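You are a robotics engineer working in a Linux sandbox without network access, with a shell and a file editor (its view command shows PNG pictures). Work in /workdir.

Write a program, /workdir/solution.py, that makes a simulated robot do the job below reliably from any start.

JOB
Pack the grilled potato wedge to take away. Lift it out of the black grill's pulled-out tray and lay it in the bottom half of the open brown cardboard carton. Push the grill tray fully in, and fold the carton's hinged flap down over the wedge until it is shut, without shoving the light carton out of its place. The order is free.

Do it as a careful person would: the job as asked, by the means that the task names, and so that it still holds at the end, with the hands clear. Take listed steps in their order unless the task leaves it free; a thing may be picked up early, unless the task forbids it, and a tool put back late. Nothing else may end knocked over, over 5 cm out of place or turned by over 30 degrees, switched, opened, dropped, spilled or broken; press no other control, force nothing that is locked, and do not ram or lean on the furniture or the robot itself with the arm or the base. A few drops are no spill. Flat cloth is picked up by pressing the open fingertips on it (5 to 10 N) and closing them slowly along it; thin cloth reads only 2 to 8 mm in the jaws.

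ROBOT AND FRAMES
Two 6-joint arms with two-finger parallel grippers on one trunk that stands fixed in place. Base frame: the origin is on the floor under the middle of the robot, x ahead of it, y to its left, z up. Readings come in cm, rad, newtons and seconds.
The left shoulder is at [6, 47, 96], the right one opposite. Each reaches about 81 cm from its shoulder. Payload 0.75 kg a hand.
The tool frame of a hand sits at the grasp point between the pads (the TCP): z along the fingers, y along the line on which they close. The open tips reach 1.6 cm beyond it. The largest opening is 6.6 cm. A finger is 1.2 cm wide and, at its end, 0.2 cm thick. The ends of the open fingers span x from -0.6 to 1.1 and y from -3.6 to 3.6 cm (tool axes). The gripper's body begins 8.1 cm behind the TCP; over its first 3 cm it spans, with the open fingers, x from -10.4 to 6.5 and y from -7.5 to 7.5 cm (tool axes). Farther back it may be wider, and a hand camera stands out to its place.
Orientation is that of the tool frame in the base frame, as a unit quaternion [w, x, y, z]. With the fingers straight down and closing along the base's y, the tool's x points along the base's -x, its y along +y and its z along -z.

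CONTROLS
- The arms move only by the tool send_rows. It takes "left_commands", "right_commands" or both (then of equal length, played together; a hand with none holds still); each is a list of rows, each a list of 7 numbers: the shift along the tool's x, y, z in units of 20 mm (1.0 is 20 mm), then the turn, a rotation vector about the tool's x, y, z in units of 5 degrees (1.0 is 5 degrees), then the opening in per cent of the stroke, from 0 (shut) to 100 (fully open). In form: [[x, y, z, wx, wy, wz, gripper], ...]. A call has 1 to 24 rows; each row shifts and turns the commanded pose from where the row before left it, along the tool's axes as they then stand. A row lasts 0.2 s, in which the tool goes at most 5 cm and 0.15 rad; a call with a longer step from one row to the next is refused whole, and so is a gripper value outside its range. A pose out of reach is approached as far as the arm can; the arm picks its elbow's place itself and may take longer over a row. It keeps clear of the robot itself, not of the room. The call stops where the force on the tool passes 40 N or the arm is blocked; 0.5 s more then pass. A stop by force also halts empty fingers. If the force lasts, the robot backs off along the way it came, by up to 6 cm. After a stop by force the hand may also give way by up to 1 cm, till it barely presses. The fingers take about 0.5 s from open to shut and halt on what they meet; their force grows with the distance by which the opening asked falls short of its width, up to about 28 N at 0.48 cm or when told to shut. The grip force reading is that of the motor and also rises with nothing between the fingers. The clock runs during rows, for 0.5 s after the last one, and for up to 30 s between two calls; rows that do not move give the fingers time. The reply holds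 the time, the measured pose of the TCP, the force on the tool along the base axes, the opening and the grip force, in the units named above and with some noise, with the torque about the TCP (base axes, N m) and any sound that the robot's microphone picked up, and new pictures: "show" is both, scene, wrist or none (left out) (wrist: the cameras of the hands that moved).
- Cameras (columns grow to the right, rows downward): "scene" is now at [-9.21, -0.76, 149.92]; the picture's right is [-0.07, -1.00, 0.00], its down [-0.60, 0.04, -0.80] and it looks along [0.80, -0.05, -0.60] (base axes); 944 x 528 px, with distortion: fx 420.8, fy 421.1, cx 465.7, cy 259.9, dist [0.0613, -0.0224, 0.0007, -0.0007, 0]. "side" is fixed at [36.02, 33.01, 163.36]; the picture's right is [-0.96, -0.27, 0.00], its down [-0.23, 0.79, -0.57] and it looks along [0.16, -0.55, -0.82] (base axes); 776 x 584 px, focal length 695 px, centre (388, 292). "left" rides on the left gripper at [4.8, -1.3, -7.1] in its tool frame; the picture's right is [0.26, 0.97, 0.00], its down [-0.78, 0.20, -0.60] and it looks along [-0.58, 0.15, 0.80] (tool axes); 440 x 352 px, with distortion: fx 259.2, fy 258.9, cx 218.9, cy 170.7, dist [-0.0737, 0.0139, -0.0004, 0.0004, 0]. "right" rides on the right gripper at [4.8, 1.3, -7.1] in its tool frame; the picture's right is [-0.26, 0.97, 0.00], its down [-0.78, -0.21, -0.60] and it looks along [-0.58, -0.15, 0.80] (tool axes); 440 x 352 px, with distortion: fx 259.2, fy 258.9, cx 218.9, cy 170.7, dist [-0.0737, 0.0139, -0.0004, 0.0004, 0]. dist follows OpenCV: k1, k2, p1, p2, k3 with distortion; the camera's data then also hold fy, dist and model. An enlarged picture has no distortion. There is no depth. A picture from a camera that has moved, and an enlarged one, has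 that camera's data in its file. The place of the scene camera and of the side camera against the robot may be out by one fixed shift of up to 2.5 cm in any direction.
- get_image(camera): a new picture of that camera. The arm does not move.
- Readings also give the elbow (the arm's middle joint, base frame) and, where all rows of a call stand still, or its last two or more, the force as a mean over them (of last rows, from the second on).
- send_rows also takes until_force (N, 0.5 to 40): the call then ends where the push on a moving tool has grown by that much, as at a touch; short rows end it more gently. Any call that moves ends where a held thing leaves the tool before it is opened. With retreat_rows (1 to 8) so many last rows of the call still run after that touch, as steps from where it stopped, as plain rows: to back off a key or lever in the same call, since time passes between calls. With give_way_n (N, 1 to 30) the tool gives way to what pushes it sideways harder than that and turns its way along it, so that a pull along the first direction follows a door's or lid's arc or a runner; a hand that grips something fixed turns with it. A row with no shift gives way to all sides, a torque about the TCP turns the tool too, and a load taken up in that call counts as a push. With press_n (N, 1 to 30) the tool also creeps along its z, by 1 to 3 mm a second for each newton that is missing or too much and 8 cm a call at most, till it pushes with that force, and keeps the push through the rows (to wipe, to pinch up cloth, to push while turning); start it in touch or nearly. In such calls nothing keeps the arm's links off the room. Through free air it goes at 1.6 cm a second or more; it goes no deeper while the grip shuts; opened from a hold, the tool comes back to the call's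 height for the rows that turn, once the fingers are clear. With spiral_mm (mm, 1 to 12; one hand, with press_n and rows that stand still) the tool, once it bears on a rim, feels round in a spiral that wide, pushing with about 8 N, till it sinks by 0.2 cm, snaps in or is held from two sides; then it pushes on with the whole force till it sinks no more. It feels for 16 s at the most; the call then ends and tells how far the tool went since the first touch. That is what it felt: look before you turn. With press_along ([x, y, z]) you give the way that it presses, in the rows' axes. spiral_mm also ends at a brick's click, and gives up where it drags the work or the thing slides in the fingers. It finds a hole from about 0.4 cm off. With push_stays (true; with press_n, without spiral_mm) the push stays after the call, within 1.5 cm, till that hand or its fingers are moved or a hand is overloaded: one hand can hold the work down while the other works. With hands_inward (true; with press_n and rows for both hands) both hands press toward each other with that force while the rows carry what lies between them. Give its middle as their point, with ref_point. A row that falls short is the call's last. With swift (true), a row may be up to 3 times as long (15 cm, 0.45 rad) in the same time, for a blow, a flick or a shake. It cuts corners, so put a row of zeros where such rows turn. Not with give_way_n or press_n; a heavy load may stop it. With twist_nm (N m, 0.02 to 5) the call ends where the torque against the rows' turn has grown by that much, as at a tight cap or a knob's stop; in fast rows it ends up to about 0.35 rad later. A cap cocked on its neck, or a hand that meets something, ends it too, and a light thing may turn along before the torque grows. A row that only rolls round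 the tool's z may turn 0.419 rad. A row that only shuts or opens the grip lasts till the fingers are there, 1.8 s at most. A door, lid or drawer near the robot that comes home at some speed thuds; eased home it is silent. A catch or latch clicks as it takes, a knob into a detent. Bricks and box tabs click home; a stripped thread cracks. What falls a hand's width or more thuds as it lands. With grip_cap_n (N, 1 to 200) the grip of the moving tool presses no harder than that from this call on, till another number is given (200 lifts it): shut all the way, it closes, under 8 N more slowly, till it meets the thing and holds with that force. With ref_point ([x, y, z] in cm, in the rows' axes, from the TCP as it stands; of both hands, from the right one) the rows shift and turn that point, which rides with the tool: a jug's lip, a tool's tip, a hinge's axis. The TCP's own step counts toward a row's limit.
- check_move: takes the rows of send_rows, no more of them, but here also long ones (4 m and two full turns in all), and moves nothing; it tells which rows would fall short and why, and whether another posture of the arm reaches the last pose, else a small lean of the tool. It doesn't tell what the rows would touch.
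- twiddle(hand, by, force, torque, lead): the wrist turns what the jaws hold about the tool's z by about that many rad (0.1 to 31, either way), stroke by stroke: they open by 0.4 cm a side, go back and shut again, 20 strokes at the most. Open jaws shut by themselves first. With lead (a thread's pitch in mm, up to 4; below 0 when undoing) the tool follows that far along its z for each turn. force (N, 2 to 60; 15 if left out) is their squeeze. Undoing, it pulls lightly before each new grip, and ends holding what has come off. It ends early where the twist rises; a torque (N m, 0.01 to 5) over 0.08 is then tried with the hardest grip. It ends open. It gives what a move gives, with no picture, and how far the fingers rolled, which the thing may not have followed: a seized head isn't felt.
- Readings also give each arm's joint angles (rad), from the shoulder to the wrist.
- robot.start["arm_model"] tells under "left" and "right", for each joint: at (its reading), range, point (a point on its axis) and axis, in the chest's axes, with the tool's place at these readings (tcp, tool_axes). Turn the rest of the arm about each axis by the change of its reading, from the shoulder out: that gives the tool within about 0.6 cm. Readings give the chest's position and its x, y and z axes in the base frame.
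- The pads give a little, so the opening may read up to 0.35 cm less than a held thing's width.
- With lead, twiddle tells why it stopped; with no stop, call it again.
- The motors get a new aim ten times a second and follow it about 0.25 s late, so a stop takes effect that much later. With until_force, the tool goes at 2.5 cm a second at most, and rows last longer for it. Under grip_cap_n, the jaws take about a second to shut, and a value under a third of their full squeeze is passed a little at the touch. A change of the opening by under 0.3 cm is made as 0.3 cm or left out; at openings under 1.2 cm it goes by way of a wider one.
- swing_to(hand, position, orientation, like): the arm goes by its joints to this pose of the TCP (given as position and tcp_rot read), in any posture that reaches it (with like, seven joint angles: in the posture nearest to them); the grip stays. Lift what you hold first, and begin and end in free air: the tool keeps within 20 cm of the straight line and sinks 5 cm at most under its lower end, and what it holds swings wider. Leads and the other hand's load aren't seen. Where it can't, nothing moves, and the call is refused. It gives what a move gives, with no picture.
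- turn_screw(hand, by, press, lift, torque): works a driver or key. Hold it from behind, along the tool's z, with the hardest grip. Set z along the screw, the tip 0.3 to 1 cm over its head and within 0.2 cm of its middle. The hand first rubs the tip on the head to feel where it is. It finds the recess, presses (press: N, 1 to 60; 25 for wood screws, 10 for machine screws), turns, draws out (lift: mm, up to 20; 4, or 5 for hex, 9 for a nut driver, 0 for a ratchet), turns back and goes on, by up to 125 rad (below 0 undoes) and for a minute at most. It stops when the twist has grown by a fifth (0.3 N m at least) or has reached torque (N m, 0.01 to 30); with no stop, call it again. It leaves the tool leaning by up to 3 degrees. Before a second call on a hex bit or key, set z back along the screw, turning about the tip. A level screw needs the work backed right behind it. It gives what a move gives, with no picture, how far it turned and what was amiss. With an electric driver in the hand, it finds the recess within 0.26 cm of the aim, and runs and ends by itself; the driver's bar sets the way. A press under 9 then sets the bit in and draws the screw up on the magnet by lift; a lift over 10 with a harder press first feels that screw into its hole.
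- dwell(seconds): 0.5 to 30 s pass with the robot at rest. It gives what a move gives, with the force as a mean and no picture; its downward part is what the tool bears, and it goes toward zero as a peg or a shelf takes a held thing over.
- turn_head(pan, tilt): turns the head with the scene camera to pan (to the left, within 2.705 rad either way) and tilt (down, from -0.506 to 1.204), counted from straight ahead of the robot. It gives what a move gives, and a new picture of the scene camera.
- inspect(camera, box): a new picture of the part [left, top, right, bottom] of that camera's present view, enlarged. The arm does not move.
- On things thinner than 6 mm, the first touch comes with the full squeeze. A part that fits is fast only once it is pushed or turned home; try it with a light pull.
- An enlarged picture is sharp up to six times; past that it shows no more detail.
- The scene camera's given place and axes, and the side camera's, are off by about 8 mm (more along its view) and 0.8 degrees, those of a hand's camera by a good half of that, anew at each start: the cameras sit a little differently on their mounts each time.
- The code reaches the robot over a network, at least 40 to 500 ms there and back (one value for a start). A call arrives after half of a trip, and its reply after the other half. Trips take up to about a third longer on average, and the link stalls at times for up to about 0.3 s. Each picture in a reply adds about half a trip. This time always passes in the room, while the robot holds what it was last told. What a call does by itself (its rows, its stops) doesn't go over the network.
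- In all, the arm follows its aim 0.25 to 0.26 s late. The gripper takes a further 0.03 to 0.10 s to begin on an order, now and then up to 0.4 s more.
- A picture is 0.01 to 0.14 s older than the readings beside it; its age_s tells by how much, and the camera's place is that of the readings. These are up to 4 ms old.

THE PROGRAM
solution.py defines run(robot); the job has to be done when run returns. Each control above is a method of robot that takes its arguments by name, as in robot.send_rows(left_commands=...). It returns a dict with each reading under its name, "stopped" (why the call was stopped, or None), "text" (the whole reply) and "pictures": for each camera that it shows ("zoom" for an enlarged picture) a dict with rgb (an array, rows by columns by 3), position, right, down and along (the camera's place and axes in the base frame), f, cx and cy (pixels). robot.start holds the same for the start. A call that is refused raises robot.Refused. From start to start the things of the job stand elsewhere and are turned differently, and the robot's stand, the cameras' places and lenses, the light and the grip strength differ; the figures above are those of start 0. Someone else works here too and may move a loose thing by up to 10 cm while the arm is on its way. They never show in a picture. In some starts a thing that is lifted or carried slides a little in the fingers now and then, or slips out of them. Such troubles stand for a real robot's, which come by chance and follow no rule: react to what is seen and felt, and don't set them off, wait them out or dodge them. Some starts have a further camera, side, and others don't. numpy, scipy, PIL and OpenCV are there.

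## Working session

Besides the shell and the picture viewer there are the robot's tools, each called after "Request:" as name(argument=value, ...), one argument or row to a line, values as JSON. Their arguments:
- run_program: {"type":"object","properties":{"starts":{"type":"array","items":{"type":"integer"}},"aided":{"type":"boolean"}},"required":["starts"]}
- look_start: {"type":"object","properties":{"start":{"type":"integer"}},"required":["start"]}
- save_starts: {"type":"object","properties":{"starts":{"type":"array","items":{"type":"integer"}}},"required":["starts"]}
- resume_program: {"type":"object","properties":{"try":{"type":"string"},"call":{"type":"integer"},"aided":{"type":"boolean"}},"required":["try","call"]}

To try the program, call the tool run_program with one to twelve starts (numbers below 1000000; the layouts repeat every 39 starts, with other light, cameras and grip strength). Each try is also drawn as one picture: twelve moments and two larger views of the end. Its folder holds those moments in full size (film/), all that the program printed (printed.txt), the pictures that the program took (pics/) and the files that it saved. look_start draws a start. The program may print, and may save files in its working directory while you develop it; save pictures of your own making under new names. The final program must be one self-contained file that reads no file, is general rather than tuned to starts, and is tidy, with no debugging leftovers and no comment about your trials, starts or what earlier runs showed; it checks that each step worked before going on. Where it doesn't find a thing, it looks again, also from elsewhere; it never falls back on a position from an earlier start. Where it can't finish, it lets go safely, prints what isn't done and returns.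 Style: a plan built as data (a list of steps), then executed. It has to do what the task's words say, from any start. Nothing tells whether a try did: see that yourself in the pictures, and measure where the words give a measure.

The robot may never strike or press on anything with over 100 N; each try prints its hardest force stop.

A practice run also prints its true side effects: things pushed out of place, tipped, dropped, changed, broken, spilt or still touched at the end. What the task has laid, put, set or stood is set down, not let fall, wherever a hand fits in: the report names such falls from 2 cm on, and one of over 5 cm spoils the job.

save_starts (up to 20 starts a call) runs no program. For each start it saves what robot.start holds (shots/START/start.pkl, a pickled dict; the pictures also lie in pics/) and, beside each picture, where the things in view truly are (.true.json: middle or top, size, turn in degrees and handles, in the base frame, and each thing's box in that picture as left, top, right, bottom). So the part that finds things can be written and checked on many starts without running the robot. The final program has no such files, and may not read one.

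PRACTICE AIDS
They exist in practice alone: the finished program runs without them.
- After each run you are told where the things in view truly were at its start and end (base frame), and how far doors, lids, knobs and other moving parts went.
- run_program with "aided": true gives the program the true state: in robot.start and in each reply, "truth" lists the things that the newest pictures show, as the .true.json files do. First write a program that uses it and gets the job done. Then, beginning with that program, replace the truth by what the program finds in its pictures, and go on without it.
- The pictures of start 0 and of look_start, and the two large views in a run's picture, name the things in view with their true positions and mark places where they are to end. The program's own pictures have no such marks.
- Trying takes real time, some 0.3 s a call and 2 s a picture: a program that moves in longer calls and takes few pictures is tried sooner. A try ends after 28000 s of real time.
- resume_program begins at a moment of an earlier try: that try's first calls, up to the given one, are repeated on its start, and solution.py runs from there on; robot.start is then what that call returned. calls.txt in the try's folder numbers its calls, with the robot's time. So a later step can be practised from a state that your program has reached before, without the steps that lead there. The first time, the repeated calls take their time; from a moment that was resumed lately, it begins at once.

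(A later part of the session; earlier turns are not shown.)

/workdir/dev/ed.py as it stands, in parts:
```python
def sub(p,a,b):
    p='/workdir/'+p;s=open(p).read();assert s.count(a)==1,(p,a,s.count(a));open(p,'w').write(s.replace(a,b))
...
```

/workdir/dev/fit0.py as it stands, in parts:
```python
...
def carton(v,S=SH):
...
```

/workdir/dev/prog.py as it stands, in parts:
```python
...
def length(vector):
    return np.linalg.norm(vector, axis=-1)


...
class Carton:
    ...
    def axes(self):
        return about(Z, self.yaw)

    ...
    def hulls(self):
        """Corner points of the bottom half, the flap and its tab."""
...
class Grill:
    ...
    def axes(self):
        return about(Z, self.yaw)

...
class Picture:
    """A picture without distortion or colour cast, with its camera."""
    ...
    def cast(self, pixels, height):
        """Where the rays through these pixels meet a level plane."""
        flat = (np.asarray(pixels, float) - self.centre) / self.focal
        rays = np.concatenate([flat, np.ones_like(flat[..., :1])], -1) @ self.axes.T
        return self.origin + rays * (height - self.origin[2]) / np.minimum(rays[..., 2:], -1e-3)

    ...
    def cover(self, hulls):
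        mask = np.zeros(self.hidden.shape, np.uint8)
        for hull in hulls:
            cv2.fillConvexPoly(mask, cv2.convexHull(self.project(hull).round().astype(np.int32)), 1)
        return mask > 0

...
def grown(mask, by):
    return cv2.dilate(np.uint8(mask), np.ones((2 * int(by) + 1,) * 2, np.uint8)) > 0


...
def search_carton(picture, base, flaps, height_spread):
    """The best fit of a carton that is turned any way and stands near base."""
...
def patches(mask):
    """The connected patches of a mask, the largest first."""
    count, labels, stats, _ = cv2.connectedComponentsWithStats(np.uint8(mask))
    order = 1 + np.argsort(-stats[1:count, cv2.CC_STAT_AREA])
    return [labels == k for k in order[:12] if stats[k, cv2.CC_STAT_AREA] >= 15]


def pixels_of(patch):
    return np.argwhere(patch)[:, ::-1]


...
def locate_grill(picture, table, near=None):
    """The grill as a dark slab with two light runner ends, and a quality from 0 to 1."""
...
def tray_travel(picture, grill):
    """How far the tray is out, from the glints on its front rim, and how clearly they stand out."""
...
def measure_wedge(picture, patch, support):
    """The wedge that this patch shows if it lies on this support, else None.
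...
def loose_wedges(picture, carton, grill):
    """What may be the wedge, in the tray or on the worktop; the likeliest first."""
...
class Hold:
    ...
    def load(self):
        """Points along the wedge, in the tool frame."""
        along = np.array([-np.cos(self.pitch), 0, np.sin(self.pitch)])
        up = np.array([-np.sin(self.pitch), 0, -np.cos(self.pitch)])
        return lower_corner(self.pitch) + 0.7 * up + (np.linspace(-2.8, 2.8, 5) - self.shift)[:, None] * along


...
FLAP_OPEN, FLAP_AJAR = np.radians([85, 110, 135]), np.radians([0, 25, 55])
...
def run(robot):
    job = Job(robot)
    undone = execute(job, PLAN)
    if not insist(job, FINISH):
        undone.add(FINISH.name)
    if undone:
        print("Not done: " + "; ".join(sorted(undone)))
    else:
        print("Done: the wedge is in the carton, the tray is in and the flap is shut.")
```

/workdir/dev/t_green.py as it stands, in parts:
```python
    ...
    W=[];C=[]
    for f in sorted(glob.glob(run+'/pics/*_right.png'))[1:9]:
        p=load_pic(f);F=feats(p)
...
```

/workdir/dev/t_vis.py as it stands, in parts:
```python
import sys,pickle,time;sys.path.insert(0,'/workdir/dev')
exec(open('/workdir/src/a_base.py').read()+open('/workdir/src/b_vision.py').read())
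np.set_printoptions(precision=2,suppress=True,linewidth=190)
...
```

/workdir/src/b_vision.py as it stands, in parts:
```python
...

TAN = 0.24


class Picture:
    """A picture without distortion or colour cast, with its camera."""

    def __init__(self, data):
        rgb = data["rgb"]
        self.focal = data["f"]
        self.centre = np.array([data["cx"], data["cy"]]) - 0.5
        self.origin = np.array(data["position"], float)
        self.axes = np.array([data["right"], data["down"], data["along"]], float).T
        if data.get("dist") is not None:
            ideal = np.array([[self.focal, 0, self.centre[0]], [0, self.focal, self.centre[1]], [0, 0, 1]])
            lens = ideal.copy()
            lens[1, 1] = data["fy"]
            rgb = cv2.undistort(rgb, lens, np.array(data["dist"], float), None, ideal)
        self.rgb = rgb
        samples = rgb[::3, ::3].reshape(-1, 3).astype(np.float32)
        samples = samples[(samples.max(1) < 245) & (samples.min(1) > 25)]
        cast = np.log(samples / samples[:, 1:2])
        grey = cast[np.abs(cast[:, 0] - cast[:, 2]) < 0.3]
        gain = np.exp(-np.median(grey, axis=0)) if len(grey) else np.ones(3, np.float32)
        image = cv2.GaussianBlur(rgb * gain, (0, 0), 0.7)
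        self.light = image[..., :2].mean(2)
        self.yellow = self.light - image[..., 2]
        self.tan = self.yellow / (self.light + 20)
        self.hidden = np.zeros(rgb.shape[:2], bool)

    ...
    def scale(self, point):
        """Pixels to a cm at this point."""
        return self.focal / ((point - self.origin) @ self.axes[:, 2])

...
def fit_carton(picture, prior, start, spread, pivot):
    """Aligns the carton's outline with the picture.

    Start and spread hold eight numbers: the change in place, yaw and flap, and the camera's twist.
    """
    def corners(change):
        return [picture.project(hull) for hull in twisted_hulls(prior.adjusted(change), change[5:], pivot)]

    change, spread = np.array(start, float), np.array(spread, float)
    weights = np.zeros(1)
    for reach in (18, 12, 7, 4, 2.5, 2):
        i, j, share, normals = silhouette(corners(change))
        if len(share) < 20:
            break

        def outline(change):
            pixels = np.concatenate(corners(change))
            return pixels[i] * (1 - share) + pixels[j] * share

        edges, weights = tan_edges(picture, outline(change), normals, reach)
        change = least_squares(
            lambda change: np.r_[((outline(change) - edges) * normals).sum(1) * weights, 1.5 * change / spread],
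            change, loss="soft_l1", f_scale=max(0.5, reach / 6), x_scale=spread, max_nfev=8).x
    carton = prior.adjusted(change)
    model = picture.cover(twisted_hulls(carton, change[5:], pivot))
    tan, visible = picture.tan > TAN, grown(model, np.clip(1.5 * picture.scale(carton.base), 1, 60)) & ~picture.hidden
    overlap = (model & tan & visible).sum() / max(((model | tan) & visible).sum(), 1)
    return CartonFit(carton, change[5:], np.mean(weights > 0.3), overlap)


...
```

View /tmp/m58b.png

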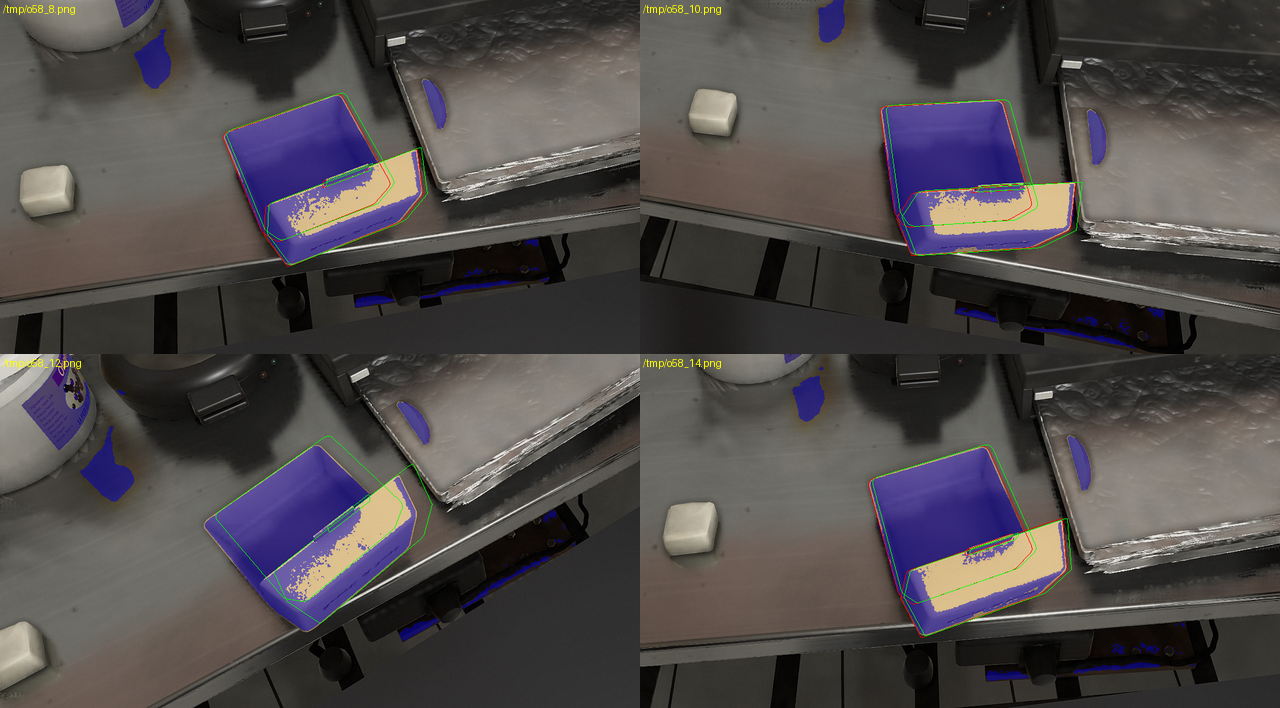

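```bash
cd /workdir && ls runs | wc -l && ls shots | wc -l && ls dev && nproc && cat > /tmp/cs.py <<'E'
import sys;sys.path.insert(0,'/workdir/dev')
import json,glob,re,pickle
from PIL import Image
import numpy as np
from prog import *
from multiprocessing import Pool
np.set_printoptions(precision=2,suppress=True,linewidth=200)
def pic(p):
    d=json.load(open(p+'.json'));d['rgb']=np.array(Image.open(p+'.png').convert('RGB'));return Picture(d)
def one(r):
    zs=sorted(glob.glob(r+'/pics/*_zoom.png'))
    if not zs:return
    p=pic(zs[0][:-4])
    h,w=p.tan.shape
    mid=p.cast(np.array([w/2,h/2]),85)
    f=search_carton(p,mid-5*Z,FLAP_OPEN,3)
    m=p.cover(f.carton.hulls());ins=~grown(~m,3)
    out=grown(m,25)&~grown(m,4)
    return r,f.matched,f.overlap,p.light[ins][::7],p.yellow[ins][::7],p.light[out][::7],p.yellow[out][::7]
if __name__=='__main__':
    rs=sorted(glob.glob('/workdir/runs/0[2-4]*'))
    seen={}
    for r in rs:seen[r.split('_')[-1]]=r
    with Pool(4) as P:res=[x for x in P.map(one,list(seen.values())) if x]
    pickle.dump(res,open('/tmp/cs.pkl','wb'))
    for r,m,o,l,y,lo,yo in sorted(res,key=lambda x:x[2]):
        t=y/(l+20)
        print(r[-14:],'%.2f %.2f'%(m,o),'tan',np.percentile(t,[1,10,50]),'light',np.percentile(l,[5,50,95]).round(),'yel@bright',np.percentile(y[l>np.percentile(l,90)],[5,50]).round(),'out tan',np.percentile(yo/(lo+20),[50,90,99]),'out yel',np.percentile(yo,[90,99]).round())
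E
OMP_NUM_THREADS=1 python3 /tmp/cs.py
```

```text
162
20
__pycache__
after.py
build.py
cfg.json
ed.py
final_v30.py
final_v31.py
fit0.py
hand_err.pkl
kin.py
lib0.py
loss.py
loss2.py
m1.png
m2.png
m3.png
m4.png
mont.py
picof.py
prog.py
prog_old.py
spy.py
summ.py
t_f2.py
t_feat.py
t_finger.py
t_floor.py
t_fold.py
t_green.py
t_grill0.py
t_hand.py
t_joint.py
t_joint2.py
t_junk.py
t_lag.py
t_near.py
t_plan.py
t_refl.py
t_search.py
t_shape.py
t_sight.py
t_slide.py
t_tan.py
t_tint.py
t_vis.py
util.py
w.py
world.py
x1.py
x2.py
x3.py
x4.py
x5.py
2
ns/041_start58 0.94 0.76 tan [0.23 0.23 0.27] light [ 70. 144. 202.] yel@bright [51. 52.] out tan [-0.01  0.07  0.09] out yel [7. 9.]
s/041_start119 0.91 0.90 tan [0.24 0.24 0.26] light [ 90. 147. 197.] yel@bright [51. 53.] out tan [0.01 0.09 0.37] out yel [ 8. 32.]
ns/024_start17 0.75 0.91 tan [0.24 0.28 0.3 ] light [114. 154. 186.] yel@bright [52. 59.] out tan [0.01 0.25 0.84] out yel [ 26. 154.]
ns/040_start52 0.71 0.91 tan [0.23 0.28 0.29] light [ 64. 147. 167.] yel@bright [47. 53.] out tan [0.04 0.2  0.55] out yel [16. 47.]
ns/041_start56 0.79 0.91 tan [0.24 0.28 0.29] light [113. 159. 190.] yel@bright [53. 60.] out tan [0.01 0.24 0.84] out yel [ 27. 157.]
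ns/024_start19 0.99 0.91 tan [0.24 0.24 0.28] light [ 76. 158. 220.] yel@bright [57. 58.] out tan [-0.01  0.07  0.09] out yel [8. 9.]
ns/038_start39 0.80 0.91 tan [0.24 0.28 0.29] light [108. 152. 184.] yel@bright [53. 57.] out tan [0.03 0.24 0.41] out yel [25. 63.]
ns/035_start12 0.86 0.91 tan [0.24 0.28 0.29] light [ 80. 157. 181.] yel@bright [49. 57.] out tan [0.05 0.24 0.74] out yel [23. 89.]
uns/020_start0 0.84 0.92 tan [0.24 0.28 0.3 ] light [120. 171. 204.] yel@bright [56. 64.] out tan [0.03 0.24 0.49] out yel [27. 76.]
ns/040_start48 0.80 0.92 tan [0.24 0.26 0.28] light [ 60. 162. 212.] yel@bright [59. 60.] out tan [0.01 0.21 0.29] out yel [20. 27.]
ns/023_start13 0.67 0.92 tan [0.24 0.28 0.29] light [ 68. 155. 176.] yel@bright [51. 56.] out tan [0.05 0.21 0.55] out yel [17. 50.]
ns/040_start51 0.85 0.92 tan [0.24 0.28 0.29] light [ 70. 140. 161.] yel@bright [44. 51.] out tan [0.04 0.23 0.74] out yel [19. 86.]
ns/031_start24 0.76 0.92 tan [0.24 0.28 0.29] light [ 83. 153. 173.] yel@bright [47. 55.] out tan [0.02 0.19 0.48] out yel [15. 36.]
ns/037_start26 0.85 0.92 tan [0.24 0.28 0.3 ] light [109. 157. 185.] yel@bright [52. 59.] out tan [0.03 0.23 0.82] out yel [ 25. 136.]
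uns/020_start9 0.81 0.92 tan [0.23 0.26 0.29] light [ 60. 154. 202.] yel@bright [56. 58.] out tan [0.01 0.2  0.3 ] out yel [18. 26.]
ns/038_start65 0.86 0.92 tan [0.24 0.28 0.3 ] light [ 96. 138. 161.] yel@bright [46. 52.] out tan [0.04 0.23 0.81] out yel [ 21. 116.]
ns/038_start66 0.85 0.92 tan [0.24 0.29 0.3 ] light [ 98. 132. 160.] yel@bright [49. 53.] out tan [0.02 0.23 0.72] out yel [22. 88.]
ns/041_start78 0.95 0.92 tan [0.25 0.29 0.3 ] light [115. 164. 199.] yel@bright [57. 63.] out tan [0.03 0.24 0.37] out yel [26. 56.]
ns/038_start64 0.79 0.93 tan [0.24 0.27 0.29] light [102. 153. 188.] yel@bright [50. 58.] out tan [0.01 0.23 0.26] out yel [24. 31.]
ns/040_start50 0.67 0.93 tan [0.23 0.27 0.3 ] light [ 54. 139. 174.] yel@bright [52. 54.] out tan [0.01 0.21 0.36] out yel [19. 30.]
ns/038_start46 0.73 0.93 tan [0.25 0.28 0.3 ] light [ 93. 154. 177.] yel@bright [51. 56.] out tan [0.02 0.23 0.38] out yel [22. 37.]
ns/041_start41 0.94 0.93 tan [0.24 0.25 0.27] light [103. 170. 227.] yel@bright [60. 61.] out tan [0.01 0.09 0.36] out yel [ 8. 34.]
ns/041_start53 0.86 0.93 tan [0.23 0.28 0.29] light [ 45. 111. 125.] yel@bright [35. 42.] out tan [0.03 0.2  0.23] out yel [14. 17.]
ns/023_start11 0.80 0.93 tan [0.23 0.27 0.29] light [ 53. 148. 186.] yel@bright [54. 56.] out tan [0.01 0.22 0.36] out yel [20. 32.]
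ns/029_start14 0.87 0.93 tan [0.23 0.28 0.3 ] light [ 56. 138. 155.] yel@bright [43. 51.] out tan [0.03 0.21 0.24] out yel [17. 20.]
ns/031_start22 0.88 0.93 tan [0.23 0.27 0.28] light [ 86. 161. 186.] yel@bright [49. 57.] out tan [0.03 0.16 0.26] out yel [13. 25.]
ns/040_start42 0.90 0.93 tan [0.25 0.28 0.3 ] light [ 89. 144. 186.] yel@bright [54. 61.] out tan [0.01 0.23 0.26] out yel [22. 28.]
ns/039_start63 0.77 0.93 tan [0.25 0.28 0.3 ] light [ 93. 161. 182.] yel@bright [52. 59.] out tan [0.01 0.2  0.47] out yel [16. 35.]
ns/031_start27 0.87 0.93 tan [0.24 0.28 0.3 ] light [104. 142. 173.] yel@bright [51. 56.] out tan [0.01 0.21 0.72] out yel [21. 86.]
ns/041_start55 0.85 0.93 tan [0.24 0.29 0.3 ] light [ 96. 150. 174.] yel@bright [48. 58.] out tan [0.03 0.23 0.39] out yel [22. 37.]
ns/038_start61 0.88 0.93 tan [0.23 0.27 0.29] light [ 91. 164. 191.] yel@bright [49. 58.] out tan [0.03 0.16 0.23] out yel [13. 22.]
ns/035_start28 0.80 0.93 tan [0.23 0.27 0.3 ] light [ 69. 144. 172.] yel@bright [48. 54.] out tan [0.   0.2  0.25] out yel [18. 26.]
ns/041_start80 0.97 0.94 tan [0.24 0.25 0.27] light [101. 169. 225.] yel@bright [59. 61.] out tan [0.01 0.08 0.36] out yel [ 8. 34.]
ns/031_start21 0.91 0.94 tan [0.24 0.25 0.28] light [ 87. 162. 201.] yel@bright [54. 55.] out tan [-0.02  0.11  0.18] out yel [12. 16.]
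uns/035_start8 0.77 0.94 tan [0.24 0.28 0.29] light [103. 162. 188.] yel@bright [50. 59.] out tan [0.03 0.21 0.26] out yel [19. 28.]
uns/023_start7 0.96 0.94 tan [0.25 0.27 0.28] light [ 80. 158. 181.] yel@bright [48. 55.] out tan [0.03 0.2  0.29] out yel [19. 29.]
ns/035_start25 0.81 0.94 tan [0.25 0.28 0.3 ] light [ 93. 142. 175.] yel@bright [48. 56.] out tan [0.01 0.22 0.25] out yel [21. 27.]
ns/039_start62 0.91 0.94 tan [0.24 0.25 0.28] light [ 65. 142. 201.] yel@bright [53. 55.] out tan [0.01 0.12 0.19] out yel [ 9. 16.]
ns/040_start45 0.98 0.94 tan [0.25 0.27 0.29] light [ 67. 165. 199.] yel@bright [51. 60.] out tan [0.01 0.12 0.24] out yel [11. 26.]
uns/026_start3 0.76 0.94 tan [0.24 0.28 0.3 ] light [ 87. 139. 175.] yel@bright [50. 57.] out tan [0.01 0.22 0.25] out yel [21. 26.]
ns/041_start54 0.95 0.94 tan [0.25 0.28 0.29] light [ 81. 116. 140.] yel@bright [40. 45.] out tan [0.01 0.15 0.81] out yel [  9. 113.]
ns/038_start59 0.90 0.94 tan [0.24 0.27 0.29] light [ 83. 168. 193.] yel@bright [50. 58.] out tan [0.01 0.2  0.24] out yel [20. 27.]
ns/038_start60 0.90 0.94 tan [0.24 0.26 0.28] light [ 93. 158. 194.] yel@bright [54. 55.] out tan [-0.01  0.11  0.18] out yel [11. 15.]
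ns/040_start47 0.81 0.94 tan [0.24 0.28 0.3 ] light [100. 155. 179.] yel@bright [52. 59.] out tan [0.02 0.22 0.71] out yel [21. 92.]
ns/029_start16 0.90 0.94 tan [0.24 0.29 0.3 ] light [ 89. 146. 169.] yel@bright [47. 56.] out tan [0.02 0.22 0.35] out yel [20. 32.]
ns/023_start15 0.95 0.95 tan [0.26 0.28 0.3 ] light [108. 153. 185.] yel@bright [53. 58.] out tan [0.01 0.17 0.82] out yel [ 12. 145.]
s/041_start106 0.68 0.95 tan [0.24 0.27 0.3 ] light [ 70. 140. 168.] yel@bright [47. 53.] out tan [0.01 0.2  0.23] out yel [17. 23.]
uns/028_start2 0.96 0.95 tan [0.25 0.26 0.28] light [ 86. 147. 196.] yel@bright [55. 56.] out tan [0.01 0.08 0.35] out yel [ 8. 30.]
ns/038_start67 0.73 0.95 tan [0.24 0.28 0.3 ] light [ 69. 143. 170.] yel@bright [49. 55.] out tan [0.01 0.21 0.24] out yel [18. 24.]
ns/040_start44 0.75 0.95 tan [0.24 0.27 0.28] light [108. 157. 181.] yel@bright [50. 55.] out tan [-0.01  0.15  0.3 ] out yel [14. 32.]
ns/035_start10 0.72 0.95 tan [0.24 0.27 0.29] light [ 90. 162. 185.] yel@bright [51. 57.] out tan [0.01 0.1  0.22] out yel [10. 23.]
ns/037_start23 0.96 0.95 tan [0.24 0.25 0.29] light [ 68. 153. 217.] yel@bright [60. 61.] out tan [0.   0.15 0.2 ] out yel [12. 17.]
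ns/028_start18 1.00 0.95 tan [0.24 0.25 0.27] light [126. 178. 234.] yel@bright [61. 63.] out tan [-0.01  0.04  0.08] out yel [4. 9.]
uns/035_start4 0.98 0.95 tan [0.24 0.25 0.28] light [ 59. 140. 204.] yel@bright [55. 57.] out tan [0.01 0.12 0.18] out yel [10. 14.]
uns/025_start5 0.75 0.95 tan [0.25 0.27 0.29] light [ 99. 162. 187.] yel@bright [52. 57.] out tan [-0.01  0.15  0.29] out yel [14. 33.]
ns/041_start98 0.90 0.95 tan [0.25 0.27 0.28] light [ 97. 196. 223.] yel@bright [63. 66.] out tan [0.   0.21 0.23] out yel [24. 30.]
uns/029_start6 0.90 0.95 tan [0.25 0.27 0.29] light [ 65. 159. 192.] yel@bright [53. 58.] out tan [-0.    0.1   0.21] out yel [ 9. 22.]
ns/031_start20 0.87 0.95 tan [0.24 0.27 0.29] light [ 82. 157. 181.] yel@bright [51. 55.] out tan [0.   0.17 0.22] out yel [16. 22.]
ns/040_start43 0.98 0.95 tan [0.24 0.25 0.29] light [ 58. 137. 206.] yel@bright [55. 57.] out tan [0.01 0.12 0.18] out yel [ 9. 14.]
ns/041_start57 1.00 0.96 tan [0.24 0.25 0.27] light [119. 168. 222.] yel@bright [59. 60.] out tan [-0.01  0.04  0.08] out yel [4. 9.]
uns/025_start1 0.98 0.96 tan [0.25 0.25 0.26] light [116. 163. 218.] yel@bright [59. 60.] out tan [0.   0.08 0.12] out yel [ 7. 10.]
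ns/040_start40 1.00 0.96 tan [0.25 0.25 0.27] light [116. 167. 220.] yel@bright [59. 60.] out tan [-0.    0.08  0.11] out yel [7. 9.]
s/040_start101 1.00 0.96 tan [0.25 0.26 0.28] light [ 74. 155. 220.] yel@bright [61. 62.] out tan [0.   0.13 0.2 ] out yel [11. 18.]
ns/038_start49 0.74 0.97 tan [0.26 0.28 0.3 ] light [ 86. 178. 202.] yel@bright [59. 65.] out tan [0.01 0.1  0.21] out yel [11. 23.]
```

```bash
cd /workdir && cat > /tmp/ws.py <<'E'
import sys;sys.path.insert(0,'/workdir/dev')
import json,glob,re,pickle
from PIL import Image
import numpy as np
from prog import *
from multiprocessing import Pool
np.set_printoptions(precision=2,suppress=True,linewidth=200)
def pic(p):
    d=json.load(open(p+'.json'));d['rgb']=np.array(Image.open(p+'.png').convert('RGB'));return Picture(d)
def one(r):
    out=[]
    for f in sorted(glob.glob(r+'/pics/*_right.png')+glob.glob(r+'/pics/*_zoom.png')):
        p=pic(f[:-4])
        if p.axes[2,2]>-0.5:continue
        for patch in patches(p.tan>0.21):
            c=p.cast(pixels_of(patch).mean(0),82.6)
            if not(28<c[0]<60 and -55<c[1]<-19):continue
            w=measure_wedge(p,patch,82.0)
            if w is None or w.seen<4 or np.median(p.yellow[patch])<20:continue
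            l,y=p.light[patch],p.yellow[patch]
            out.append((f,np.median(l),np.median(y),np.median(y/(l+20)),np.median(y/(np.minimum(l,150)+20)),np.median(y/(np.minimum(l,165)+20))))
    return out
if __name__=='__main__':
    rs=sorted(glob.glob('/workdir/runs/03[5-9]*')+glob.glob('/workdir/runs/04*'))
    with Pool(2) as P:res=sum(P.map(one,rs),[])
    for cam in('right','zoom'):
        a=np.array([x[1:] for x in res if cam in x[0]])
        print(cam,len(a));print(np.percentile(a,[0,1,5,50,95,99,100],axis=0))
    for x in sorted(res,key=lambda x:x[3])[:12]:print(x)
    for x in sorted(res,key=lambda x:-x[4])[:8]:print(x)
E
OMP_NUM_THREADS=1 python3 /tmp/ws.py
```

```text
right 352
[[ 66.79  22.85   0.23   0.23   0.23]
 [ 72.71  28.81   0.28   0.29   0.29]
 [ 79.74  32.04   0.29   0.3    0.3 ]
 [135.74  46.73   0.31   0.33   0.32]
 [206.17  60.49   0.33   0.37   0.35]
 [220.7   69.53   0.33   0.41   0.38]
 [230.45  72.52   0.33   0.43   0.39]]
zoom 390
[[ 57.35  24.35   0.26   0.3    0.3 ]
 [ 68.45  28.49   0.27   0.3    0.3 ]
 [ 89.98  34.66   0.28   0.31   0.31]
 [142.56  52.65   0.32   0.33   0.33]
 [223.96  67.09   0.36   0.4    0.37]
 [230.81  72.71   0.37   0.43   0.39]
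 [235.39  74.33   0.37   0.44   0.4 ]]
('/workdir/runs/035_start28/pics/143_right.png', np.float32(76.67703), np.float32(22.852623), np.float32(0.23272204), np.float32(0.23272204), np.float32(0.23272204))
('/workdir/runs/041_start119/pics/000_right.png', np.float32(221.25491), np.float32(59.830795), np.float32(0.26171333), np.float32(0.36000815), np.float32(0.3369177))
('/workdir/runs/041_start57/pics/220_zoom.png', np.float32(227.73615), np.float32(65.22316), np.float32(0.2626878), np.float32(0.38366562), np.float32(0.35256216))
('/workdir/runs/038_start61/pics/090_zoom.png', np.float32(221.61043), np.float32(64.872025), np.float32(0.26641572), np.float32(0.38160014), np.float32(0.35080162))
('/workdir/runs/038_start66/pics/023_zoom.png', np.float32(203.16321), np.float32(61.456436), np.float32(0.26993483), np.float32(0.36150846), np.float32(0.33219695))
('/workdir/runs/038_start66/pics/022_zoom.png', np.float32(203.04192), np.float32(61.76587), np.float32(0.2707655), np.float32(0.36332864), np.float32(0.33386958))
('/workdir/runs/038_start61/pics/021_zoom.png', np.float32(214.07791), np.float32(65.05576), np.float32(0.27189422), np.float32(0.38268095), np.float32(0.35165277))
('/workdir/runs/041_start78/pics/055_right.png', np.float32(99.17828), np.float32(33.25898), np.float32(0.27270648), np.float32(0.27420035), np.float32(0.27272865))
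('/workdir/runs/038_start61/pics/019_zoom.png', np.float32(214.76556), np.float32(64.98333), np.float32(0.27302974), np.float32(0.3822549), np.float32(0.35126126))
('/workdir/runs/041_start57/pics/191_zoom.png', np.float32(215.5433), np.float32(65.98382), np.float32(0.27338737), np.float32(0.3881401), np.float32(0.35666928))
('/workdir/runs/038_start61/pics/017_zoom.png', np.float32(214.65814), np.float32(65.11676), np.float32(0.27343923), np.float32(0.38303977), np.float32(0.35198247))
('/workdir/runs/041_start57/pics/160_zoom.png', np.float32(213.35928), np.float32(65.46796), np.float32(0.27350107), np.float32(0.38510564), np.float32(0.35388085))
('/workdir/runs/040_start41/pics/012_zoom.png', np.float32(232.39441), np.float32(74.33264), np.float32(0.2943933), np.float32(0.43725082), np.float32(0.40229633))
('/workdir/runs/041_start41/pics/012_zoom.png', np.float32(232.36768), np.float32(74.2256), np.float32(0.29434302), np.float32(0.4366212), np.float32(0.40170896))
('/workdir/runs/041_start41/pics/103_zoom.png', np.float32(235.39435), np.float32(72.97948), np.float32(0.28657568), np.float32(0.42929104), np.float32(0.39462298))
('/workdir/runs/041_start41/pics/063_zoom.png', np.float32(230.61722), np.float32(72.765396), np.float32(0.29201913), np.float32(0.42803174), np.float32(0.3938936))
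('/workdir/runs/041_start80/pics/011_zoom.png', np.float32(228.0294), np.float32(72.70174), np.float32(0.2914526), np.float32(0.42765728), np.float32(0.39298236))
('/workdir/runs/035_start25/pics/029_right.png', np.float32(230.45097), np.float32(72.524734), np.float32(0.30510595), np.float32(0.42661607), np.float32(0.3920256))
('/workdir/runs/040_start41/pics/064_zoom.png', np.float32(230.23555), np.float32(72.464066), np.float32(0.29013938), np.float32(0.42625922), np.float32(0.39211386))
('/workdir/runs/040_start41/pics/065_zoom.png', np.float32(229.61456), np.float32(72.08203), np.float32(0.2893787), np.float32(0.42401195), np.float32(0.38990304))
```

```bash
cd /workdir && cp dev/prog.py dev/prog_prev.py && python3 - <<'E'
import sys;sys.path.insert(0,'dev')
from ed import sub
sub('src/b_vision.py','''TAN = 0.24

''','''TAN, FAINT_TAN = 0.24, 0.19
HIGHLIGHT = 165

''')
sub('src/b_vision.py','''    """A picture without distortion or colour cast, with its camera."""
''','''    """A picture without distortion or colour cast, with its camera.

    Tan tells how yellow a pixel is for its brightness, and allows for colours paling in highlights.
    """
''')
sub('src/b_vision.py','''        self.tan = self.yellow / (self.light + 20)
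''','''        self.tan = self.yellow / (np.minimum(self.light, HIGHLIGHT) + 20)
''')
sub('src/b_vision.py','''    tan, visible = picture.tan > TAN, grown(model, np.clip(1.5 * picture.scale(carton.base), 1, 60)) & ~picture.hidden
''','''    tan = picture.tan > np.where(model, FAINT_TAN, TAN)
    visible = grown(model, np.clip(1.5 * picture.scale(carton.base), 1, 60)) & ~picture.hidden
''')
E
python3 dev/build.py final && cat > /tmp/rg.py <<'E'
import sys;sys.path.insert(0,'/workdir/dev')
import json,glob,re,pickle
from PIL import Image
import numpy as np
import prog,prog_prev
from multiprocessing import Pool
np.set_printoptions(precision=2,suppress=True,linewidth=200)
def pic(M,p,mode):
    d=json.load(open(p+'.json'));im=np.array(Image.open(p+'.png').convert('RGB')).astype(float)
    if mode=='dim':im*=0.6
    if mode=='bright':im=255*(1-(1-im/255)**1.5)
    if mode=='pale':im=im*0.88+0.12*im.mean(2,keepdims=True)
    d['rgb']=np.uint8(np.clip(im,0,255));return M.Picture(d)
def one(r):
    zs=sorted(glob.glob(r+'/pics/*_zoom.png'))
    if not zs:return
    out={}
    for mode in('plain','dim','bright','pale'):
        for name,M in(('old',prog_prev),('new',prog)):
            p=pic(M,zs[0][:-4],mode)
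            h,w=p.tan.shape
            mid=p.cast(np.array([w/2,h/2]),85)
            f=M.search_carton(p,mid-5*M.Z,M.FLAP_OPEN,3)
            if 'ref' not in out:out['ref']=f.carton
            out[mode,name]=(f.matched,f.overlap,max(M.length(a-b).max() for a,b in zip(f.carton.hulls(),out['ref'].hulls())),f.good)
    del out['ref']
    return r,out
if __name__=='__main__':
    rs=sorted(glob.glob('/workdir/runs/0[2-4]*'))
    seen={}
    for r in rs:seen[r.split('_')[-1]]=r
    with Pool(2) as P:res=[x for x in P.map(one,list(seen.values())) if x]
    pickle.dump(res,open('/tmp/rg.pkl','wb'))
    for k in res[0][1]:
        a=np.array([o[k] for r,o in res],float)
        print(k,'matched',np.percentile(a[:,0],[0,10,50]),'overlap',np.percentile(a[:,1],[0,10,50]),'differs',np.percentile(a[:,2],[50,90,100]),'good',int(a[:,3].sum()),len(a),'good&wrong',int(((a[:,2]>2)&(a[:,3]>0)).sum()))
E
time OMP_NUM_THREADS=1 python3 /tmp/rg.py
```

```text
('plain', 'old') matched [0.67 0.74 0.86] overlap [0.76 0.91 0.93] differs [0. 0. 0.] good 63 64 good&wrong 0
('plain', 'new') matched [0.67 0.74 0.87] overlap [0.93 0.95 0.97] differs [0.   0.02 0.05] good 64 64 good&wrong 0
('dim', 'old') matched [0.56 0.65 0.77] overlap [0.54 0.75 0.91] differs [0.03 0.22 0.97] good 53 64 good&wrong 0
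('dim', 'new') matched [0.56 0.65 0.77] overlap [0.95 0.96 0.98] differs [0.03 0.22 0.97] good 64 64 good&wrong 0
('bright', 'old') matched [0.   0.01 0.38] overlap [0.   0.09 0.58] differs [ 2.74 38.55 49.12] good 10 64 good&wrong 0
('bright', 'new') matched [0.6  0.66 0.77] overlap [0.93 0.95 0.96] differs [0.19 0.44 0.79] good 64 64 good&wrong 0
('pale', 'old') matched [0.   0.54 0.69] overlap [0.02 0.53 0.88] differs [ 0.07  0.56 30.17] good 45 64 good&wrong 0
('pale', 'new') matched [0.54 0.64 0.74] overlap [0.95 0.96 0.97] differs [0.05 0.27 0.68] good 64 64 good&wrong 0
real	5m14.987s
user	10m11.971s
sys	0m2.731s
```

```bash
cd /workdir && cat > /tmp/rg2.py <<'E'
import sys;sys.path.insert(0,'/workdir/dev')
import json,glob,re,pickle
from PIL import Image
import numpy as np
import prog as M
from prog import *
from multiprocessing import Pool
np.set_printoptions(precision=2,suppress=True,linewidth=200)
def pic(p,mode):
    d=json.load(open(p[:-4]+'.json'));im=np.array(Image.open(p).convert('RGB')).astype(float)
    if mode=='dim':im*=0.7
    if mode=='bright':im=255*(1-(1-im/255)**1.35)
    if mode=='pale':im=im*0.9+0.1*im.mean(2,keepdims=True)
    d['rgb']=np.uint8(np.clip(im,0,255));return M.Picture(d)
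def one(r):
    zs=sorted(glob.glob(r+'/pics/*_zoom.png'));ss=sorted(glob.glob(r+'/pics/*_scene.png'))
    if len(zs)<8 or 'Done: the' not in open(r+'/printed.txt').read():return
    out={}
    p=pic(zs[0],'plain');h,w=p.tan.shape
    c=search_carton(p,p.cast(np.array([w/2,h/2]),85)-5*Z,FLAP_OPEN,3).carton
    ref=None
    for mode in('plain','dim','bright','pale'):
        rough,_=locate_grill(pic(ss[2],mode),c.base[2]);p=pic(zs[1],mode)
        g,q=locate_grill(p,c.base[2],rough);o,cl=tray_travel(p,g);g=replace(g,out=o)
        ws=[w for z in zs[3:5] for w in loose_wedges(pic(z,mode),c,g)[:1]]
        w=max(ws,key=lambda w:min(w.seen,5.5),default=None)
        ref=ref or (g,w)
        p=pic(zs[-1],mode);g2,q2=locate_grill(p,c.base[2],ref[0]);o2,cl2=tray_travel(p,g2)
        p=pic(zs[-2],mode)
        f=max((search_carton(p,c.base,fl,0.1) for fl in(FLAP_OPEN,FLAP_AJAR)),key=lambda f:f.merit)
        out[mode]=(q,length(g.front-ref[0].front),o,cl,length(w.foot-ref[1].foot) if w and ref[1] else 99,w.seen if w else 0,q2,o2,cl2,f.matched,f.overlap,f.carton.flap,length(f.carton.base-c.base))
    return r,out
if __name__=='__main__':
    rs=sorted(glob.glob('/workdir/runs/03[89]*')+glob.glob('/workdir/runs/04*'))
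    seen={}
    for r in rs:seen[r.split('_')[-1]]=r
    with Pool(2) as P:res=[x for x in P.map(one,list(seen.values())) if x]
    pickle.dump(res,open('/tmp/rg2.pkl','wb'))
    print(len(res),'q dfront out clear dwedge seen | q2 out2 clear2 | matched overlap flap dbase')
    for k in res[0][1]:
        a=np.array([o[k] for r,o in res],float)
        print(k);print(np.percentile(a,[0,10,50,90,100],axis=0))
E
time OMP_NUM_THREADS=1 python3 /tmp/rg2.py
```

```text
32 q dfront out clear dwedge seen | q2 out2 clear2 | matched overlap flap dbase
plain
[[ 0.62  0.   16.8   0.2   0.    4.85  0.79 -1.6   0.21  0.53  0.91 -0.02  0.06]
 [ 0.78  0.   16.9   0.21  0.    6.4   0.81 -1.6   0.23  0.6   0.93 -0.01  0.19]
 [ 0.84  0.   17.25  0.22  0.    6.79  0.83 -1.6   0.25  0.79  0.97  0.    0.35]
 [ 0.86  0.   17.59  0.23  0.    6.95  0.85 -1.5   0.28  0.95  0.99  0.02  0.65]
 [ 0.87  0.   17.7   0.24  0.    7.09  0.86 -1.5   0.3   1.    0.99  0.03  0.86]]
dim
[[ 0.61  0.   16.8   0.19  0.    4.73  0.77 -1.6   0.21  0.45  0.94 -0.03  0.07]
 [ 0.77  0.   16.9   0.2   0.01  6.35  0.8  -1.6   0.22  0.5   0.95 -0.01  0.14]
 [ 0.83  0.   17.25  0.21  0.01  6.71  0.82 -1.6   0.24  0.7   0.97  0.01  0.32]
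 [ 0.85  0.02 17.59  0.22  0.03  6.91  0.84 -1.5   0.27  0.78  0.99  0.03  0.66]
 [ 0.86  0.08 17.7   0.23  0.05  7.05  0.85 -1.5   0.29  0.92  0.99  0.03  0.76]]
bright
[[ 0.62  0.   16.9   0.19  0.    4.82  0.79 -1.7   0.2   0.5   0.91 -0.02  0.08]
 [ 0.78  0.   17.    0.2   0.01  6.4   0.81 -1.6   0.21  0.54  0.93 -0.01  0.17]
 [ 0.84  0.   17.3   0.21  0.02  6.77  0.83 -1.6   0.23  0.73  0.96  0.01  0.44]
 [ 0.85  0.02 17.6   0.23  0.05  6.96  0.85  0.48  0.26  0.83  0.98  0.03  0.7 ]
 [ 0.87  0.08 17.8   0.23  0.27  7.08  0.86  0.9   0.28  1.    0.99  0.05  1.06]]
pale
[[ 0.62  0.   16.8   0.2   0.01  4.75  0.79 -1.6   0.22  0.46  0.94 -0.02  0.07]
 [ 0.79  0.   16.9   0.21  0.01  6.33  0.82 -1.6   0.23  0.51  0.95 -0.01  0.14]
 [ 0.85  0.   17.25  0.22  0.02  6.73  0.84 -1.6   0.25  0.7   0.97  0.01  0.34]
 [ 0.86  0.   17.59  0.23  0.03  6.9   0.85 -1.5   0.28  0.77  0.99  0.02  0.7 ]
 [ 0.87  0.02 17.7   0.24  0.08  7.01  0.86 -1.5   0.3   0.99  0.99  0.03  1.03]]
real	3m23.811s
user	6m18.985s
sys	0m3.246s
```

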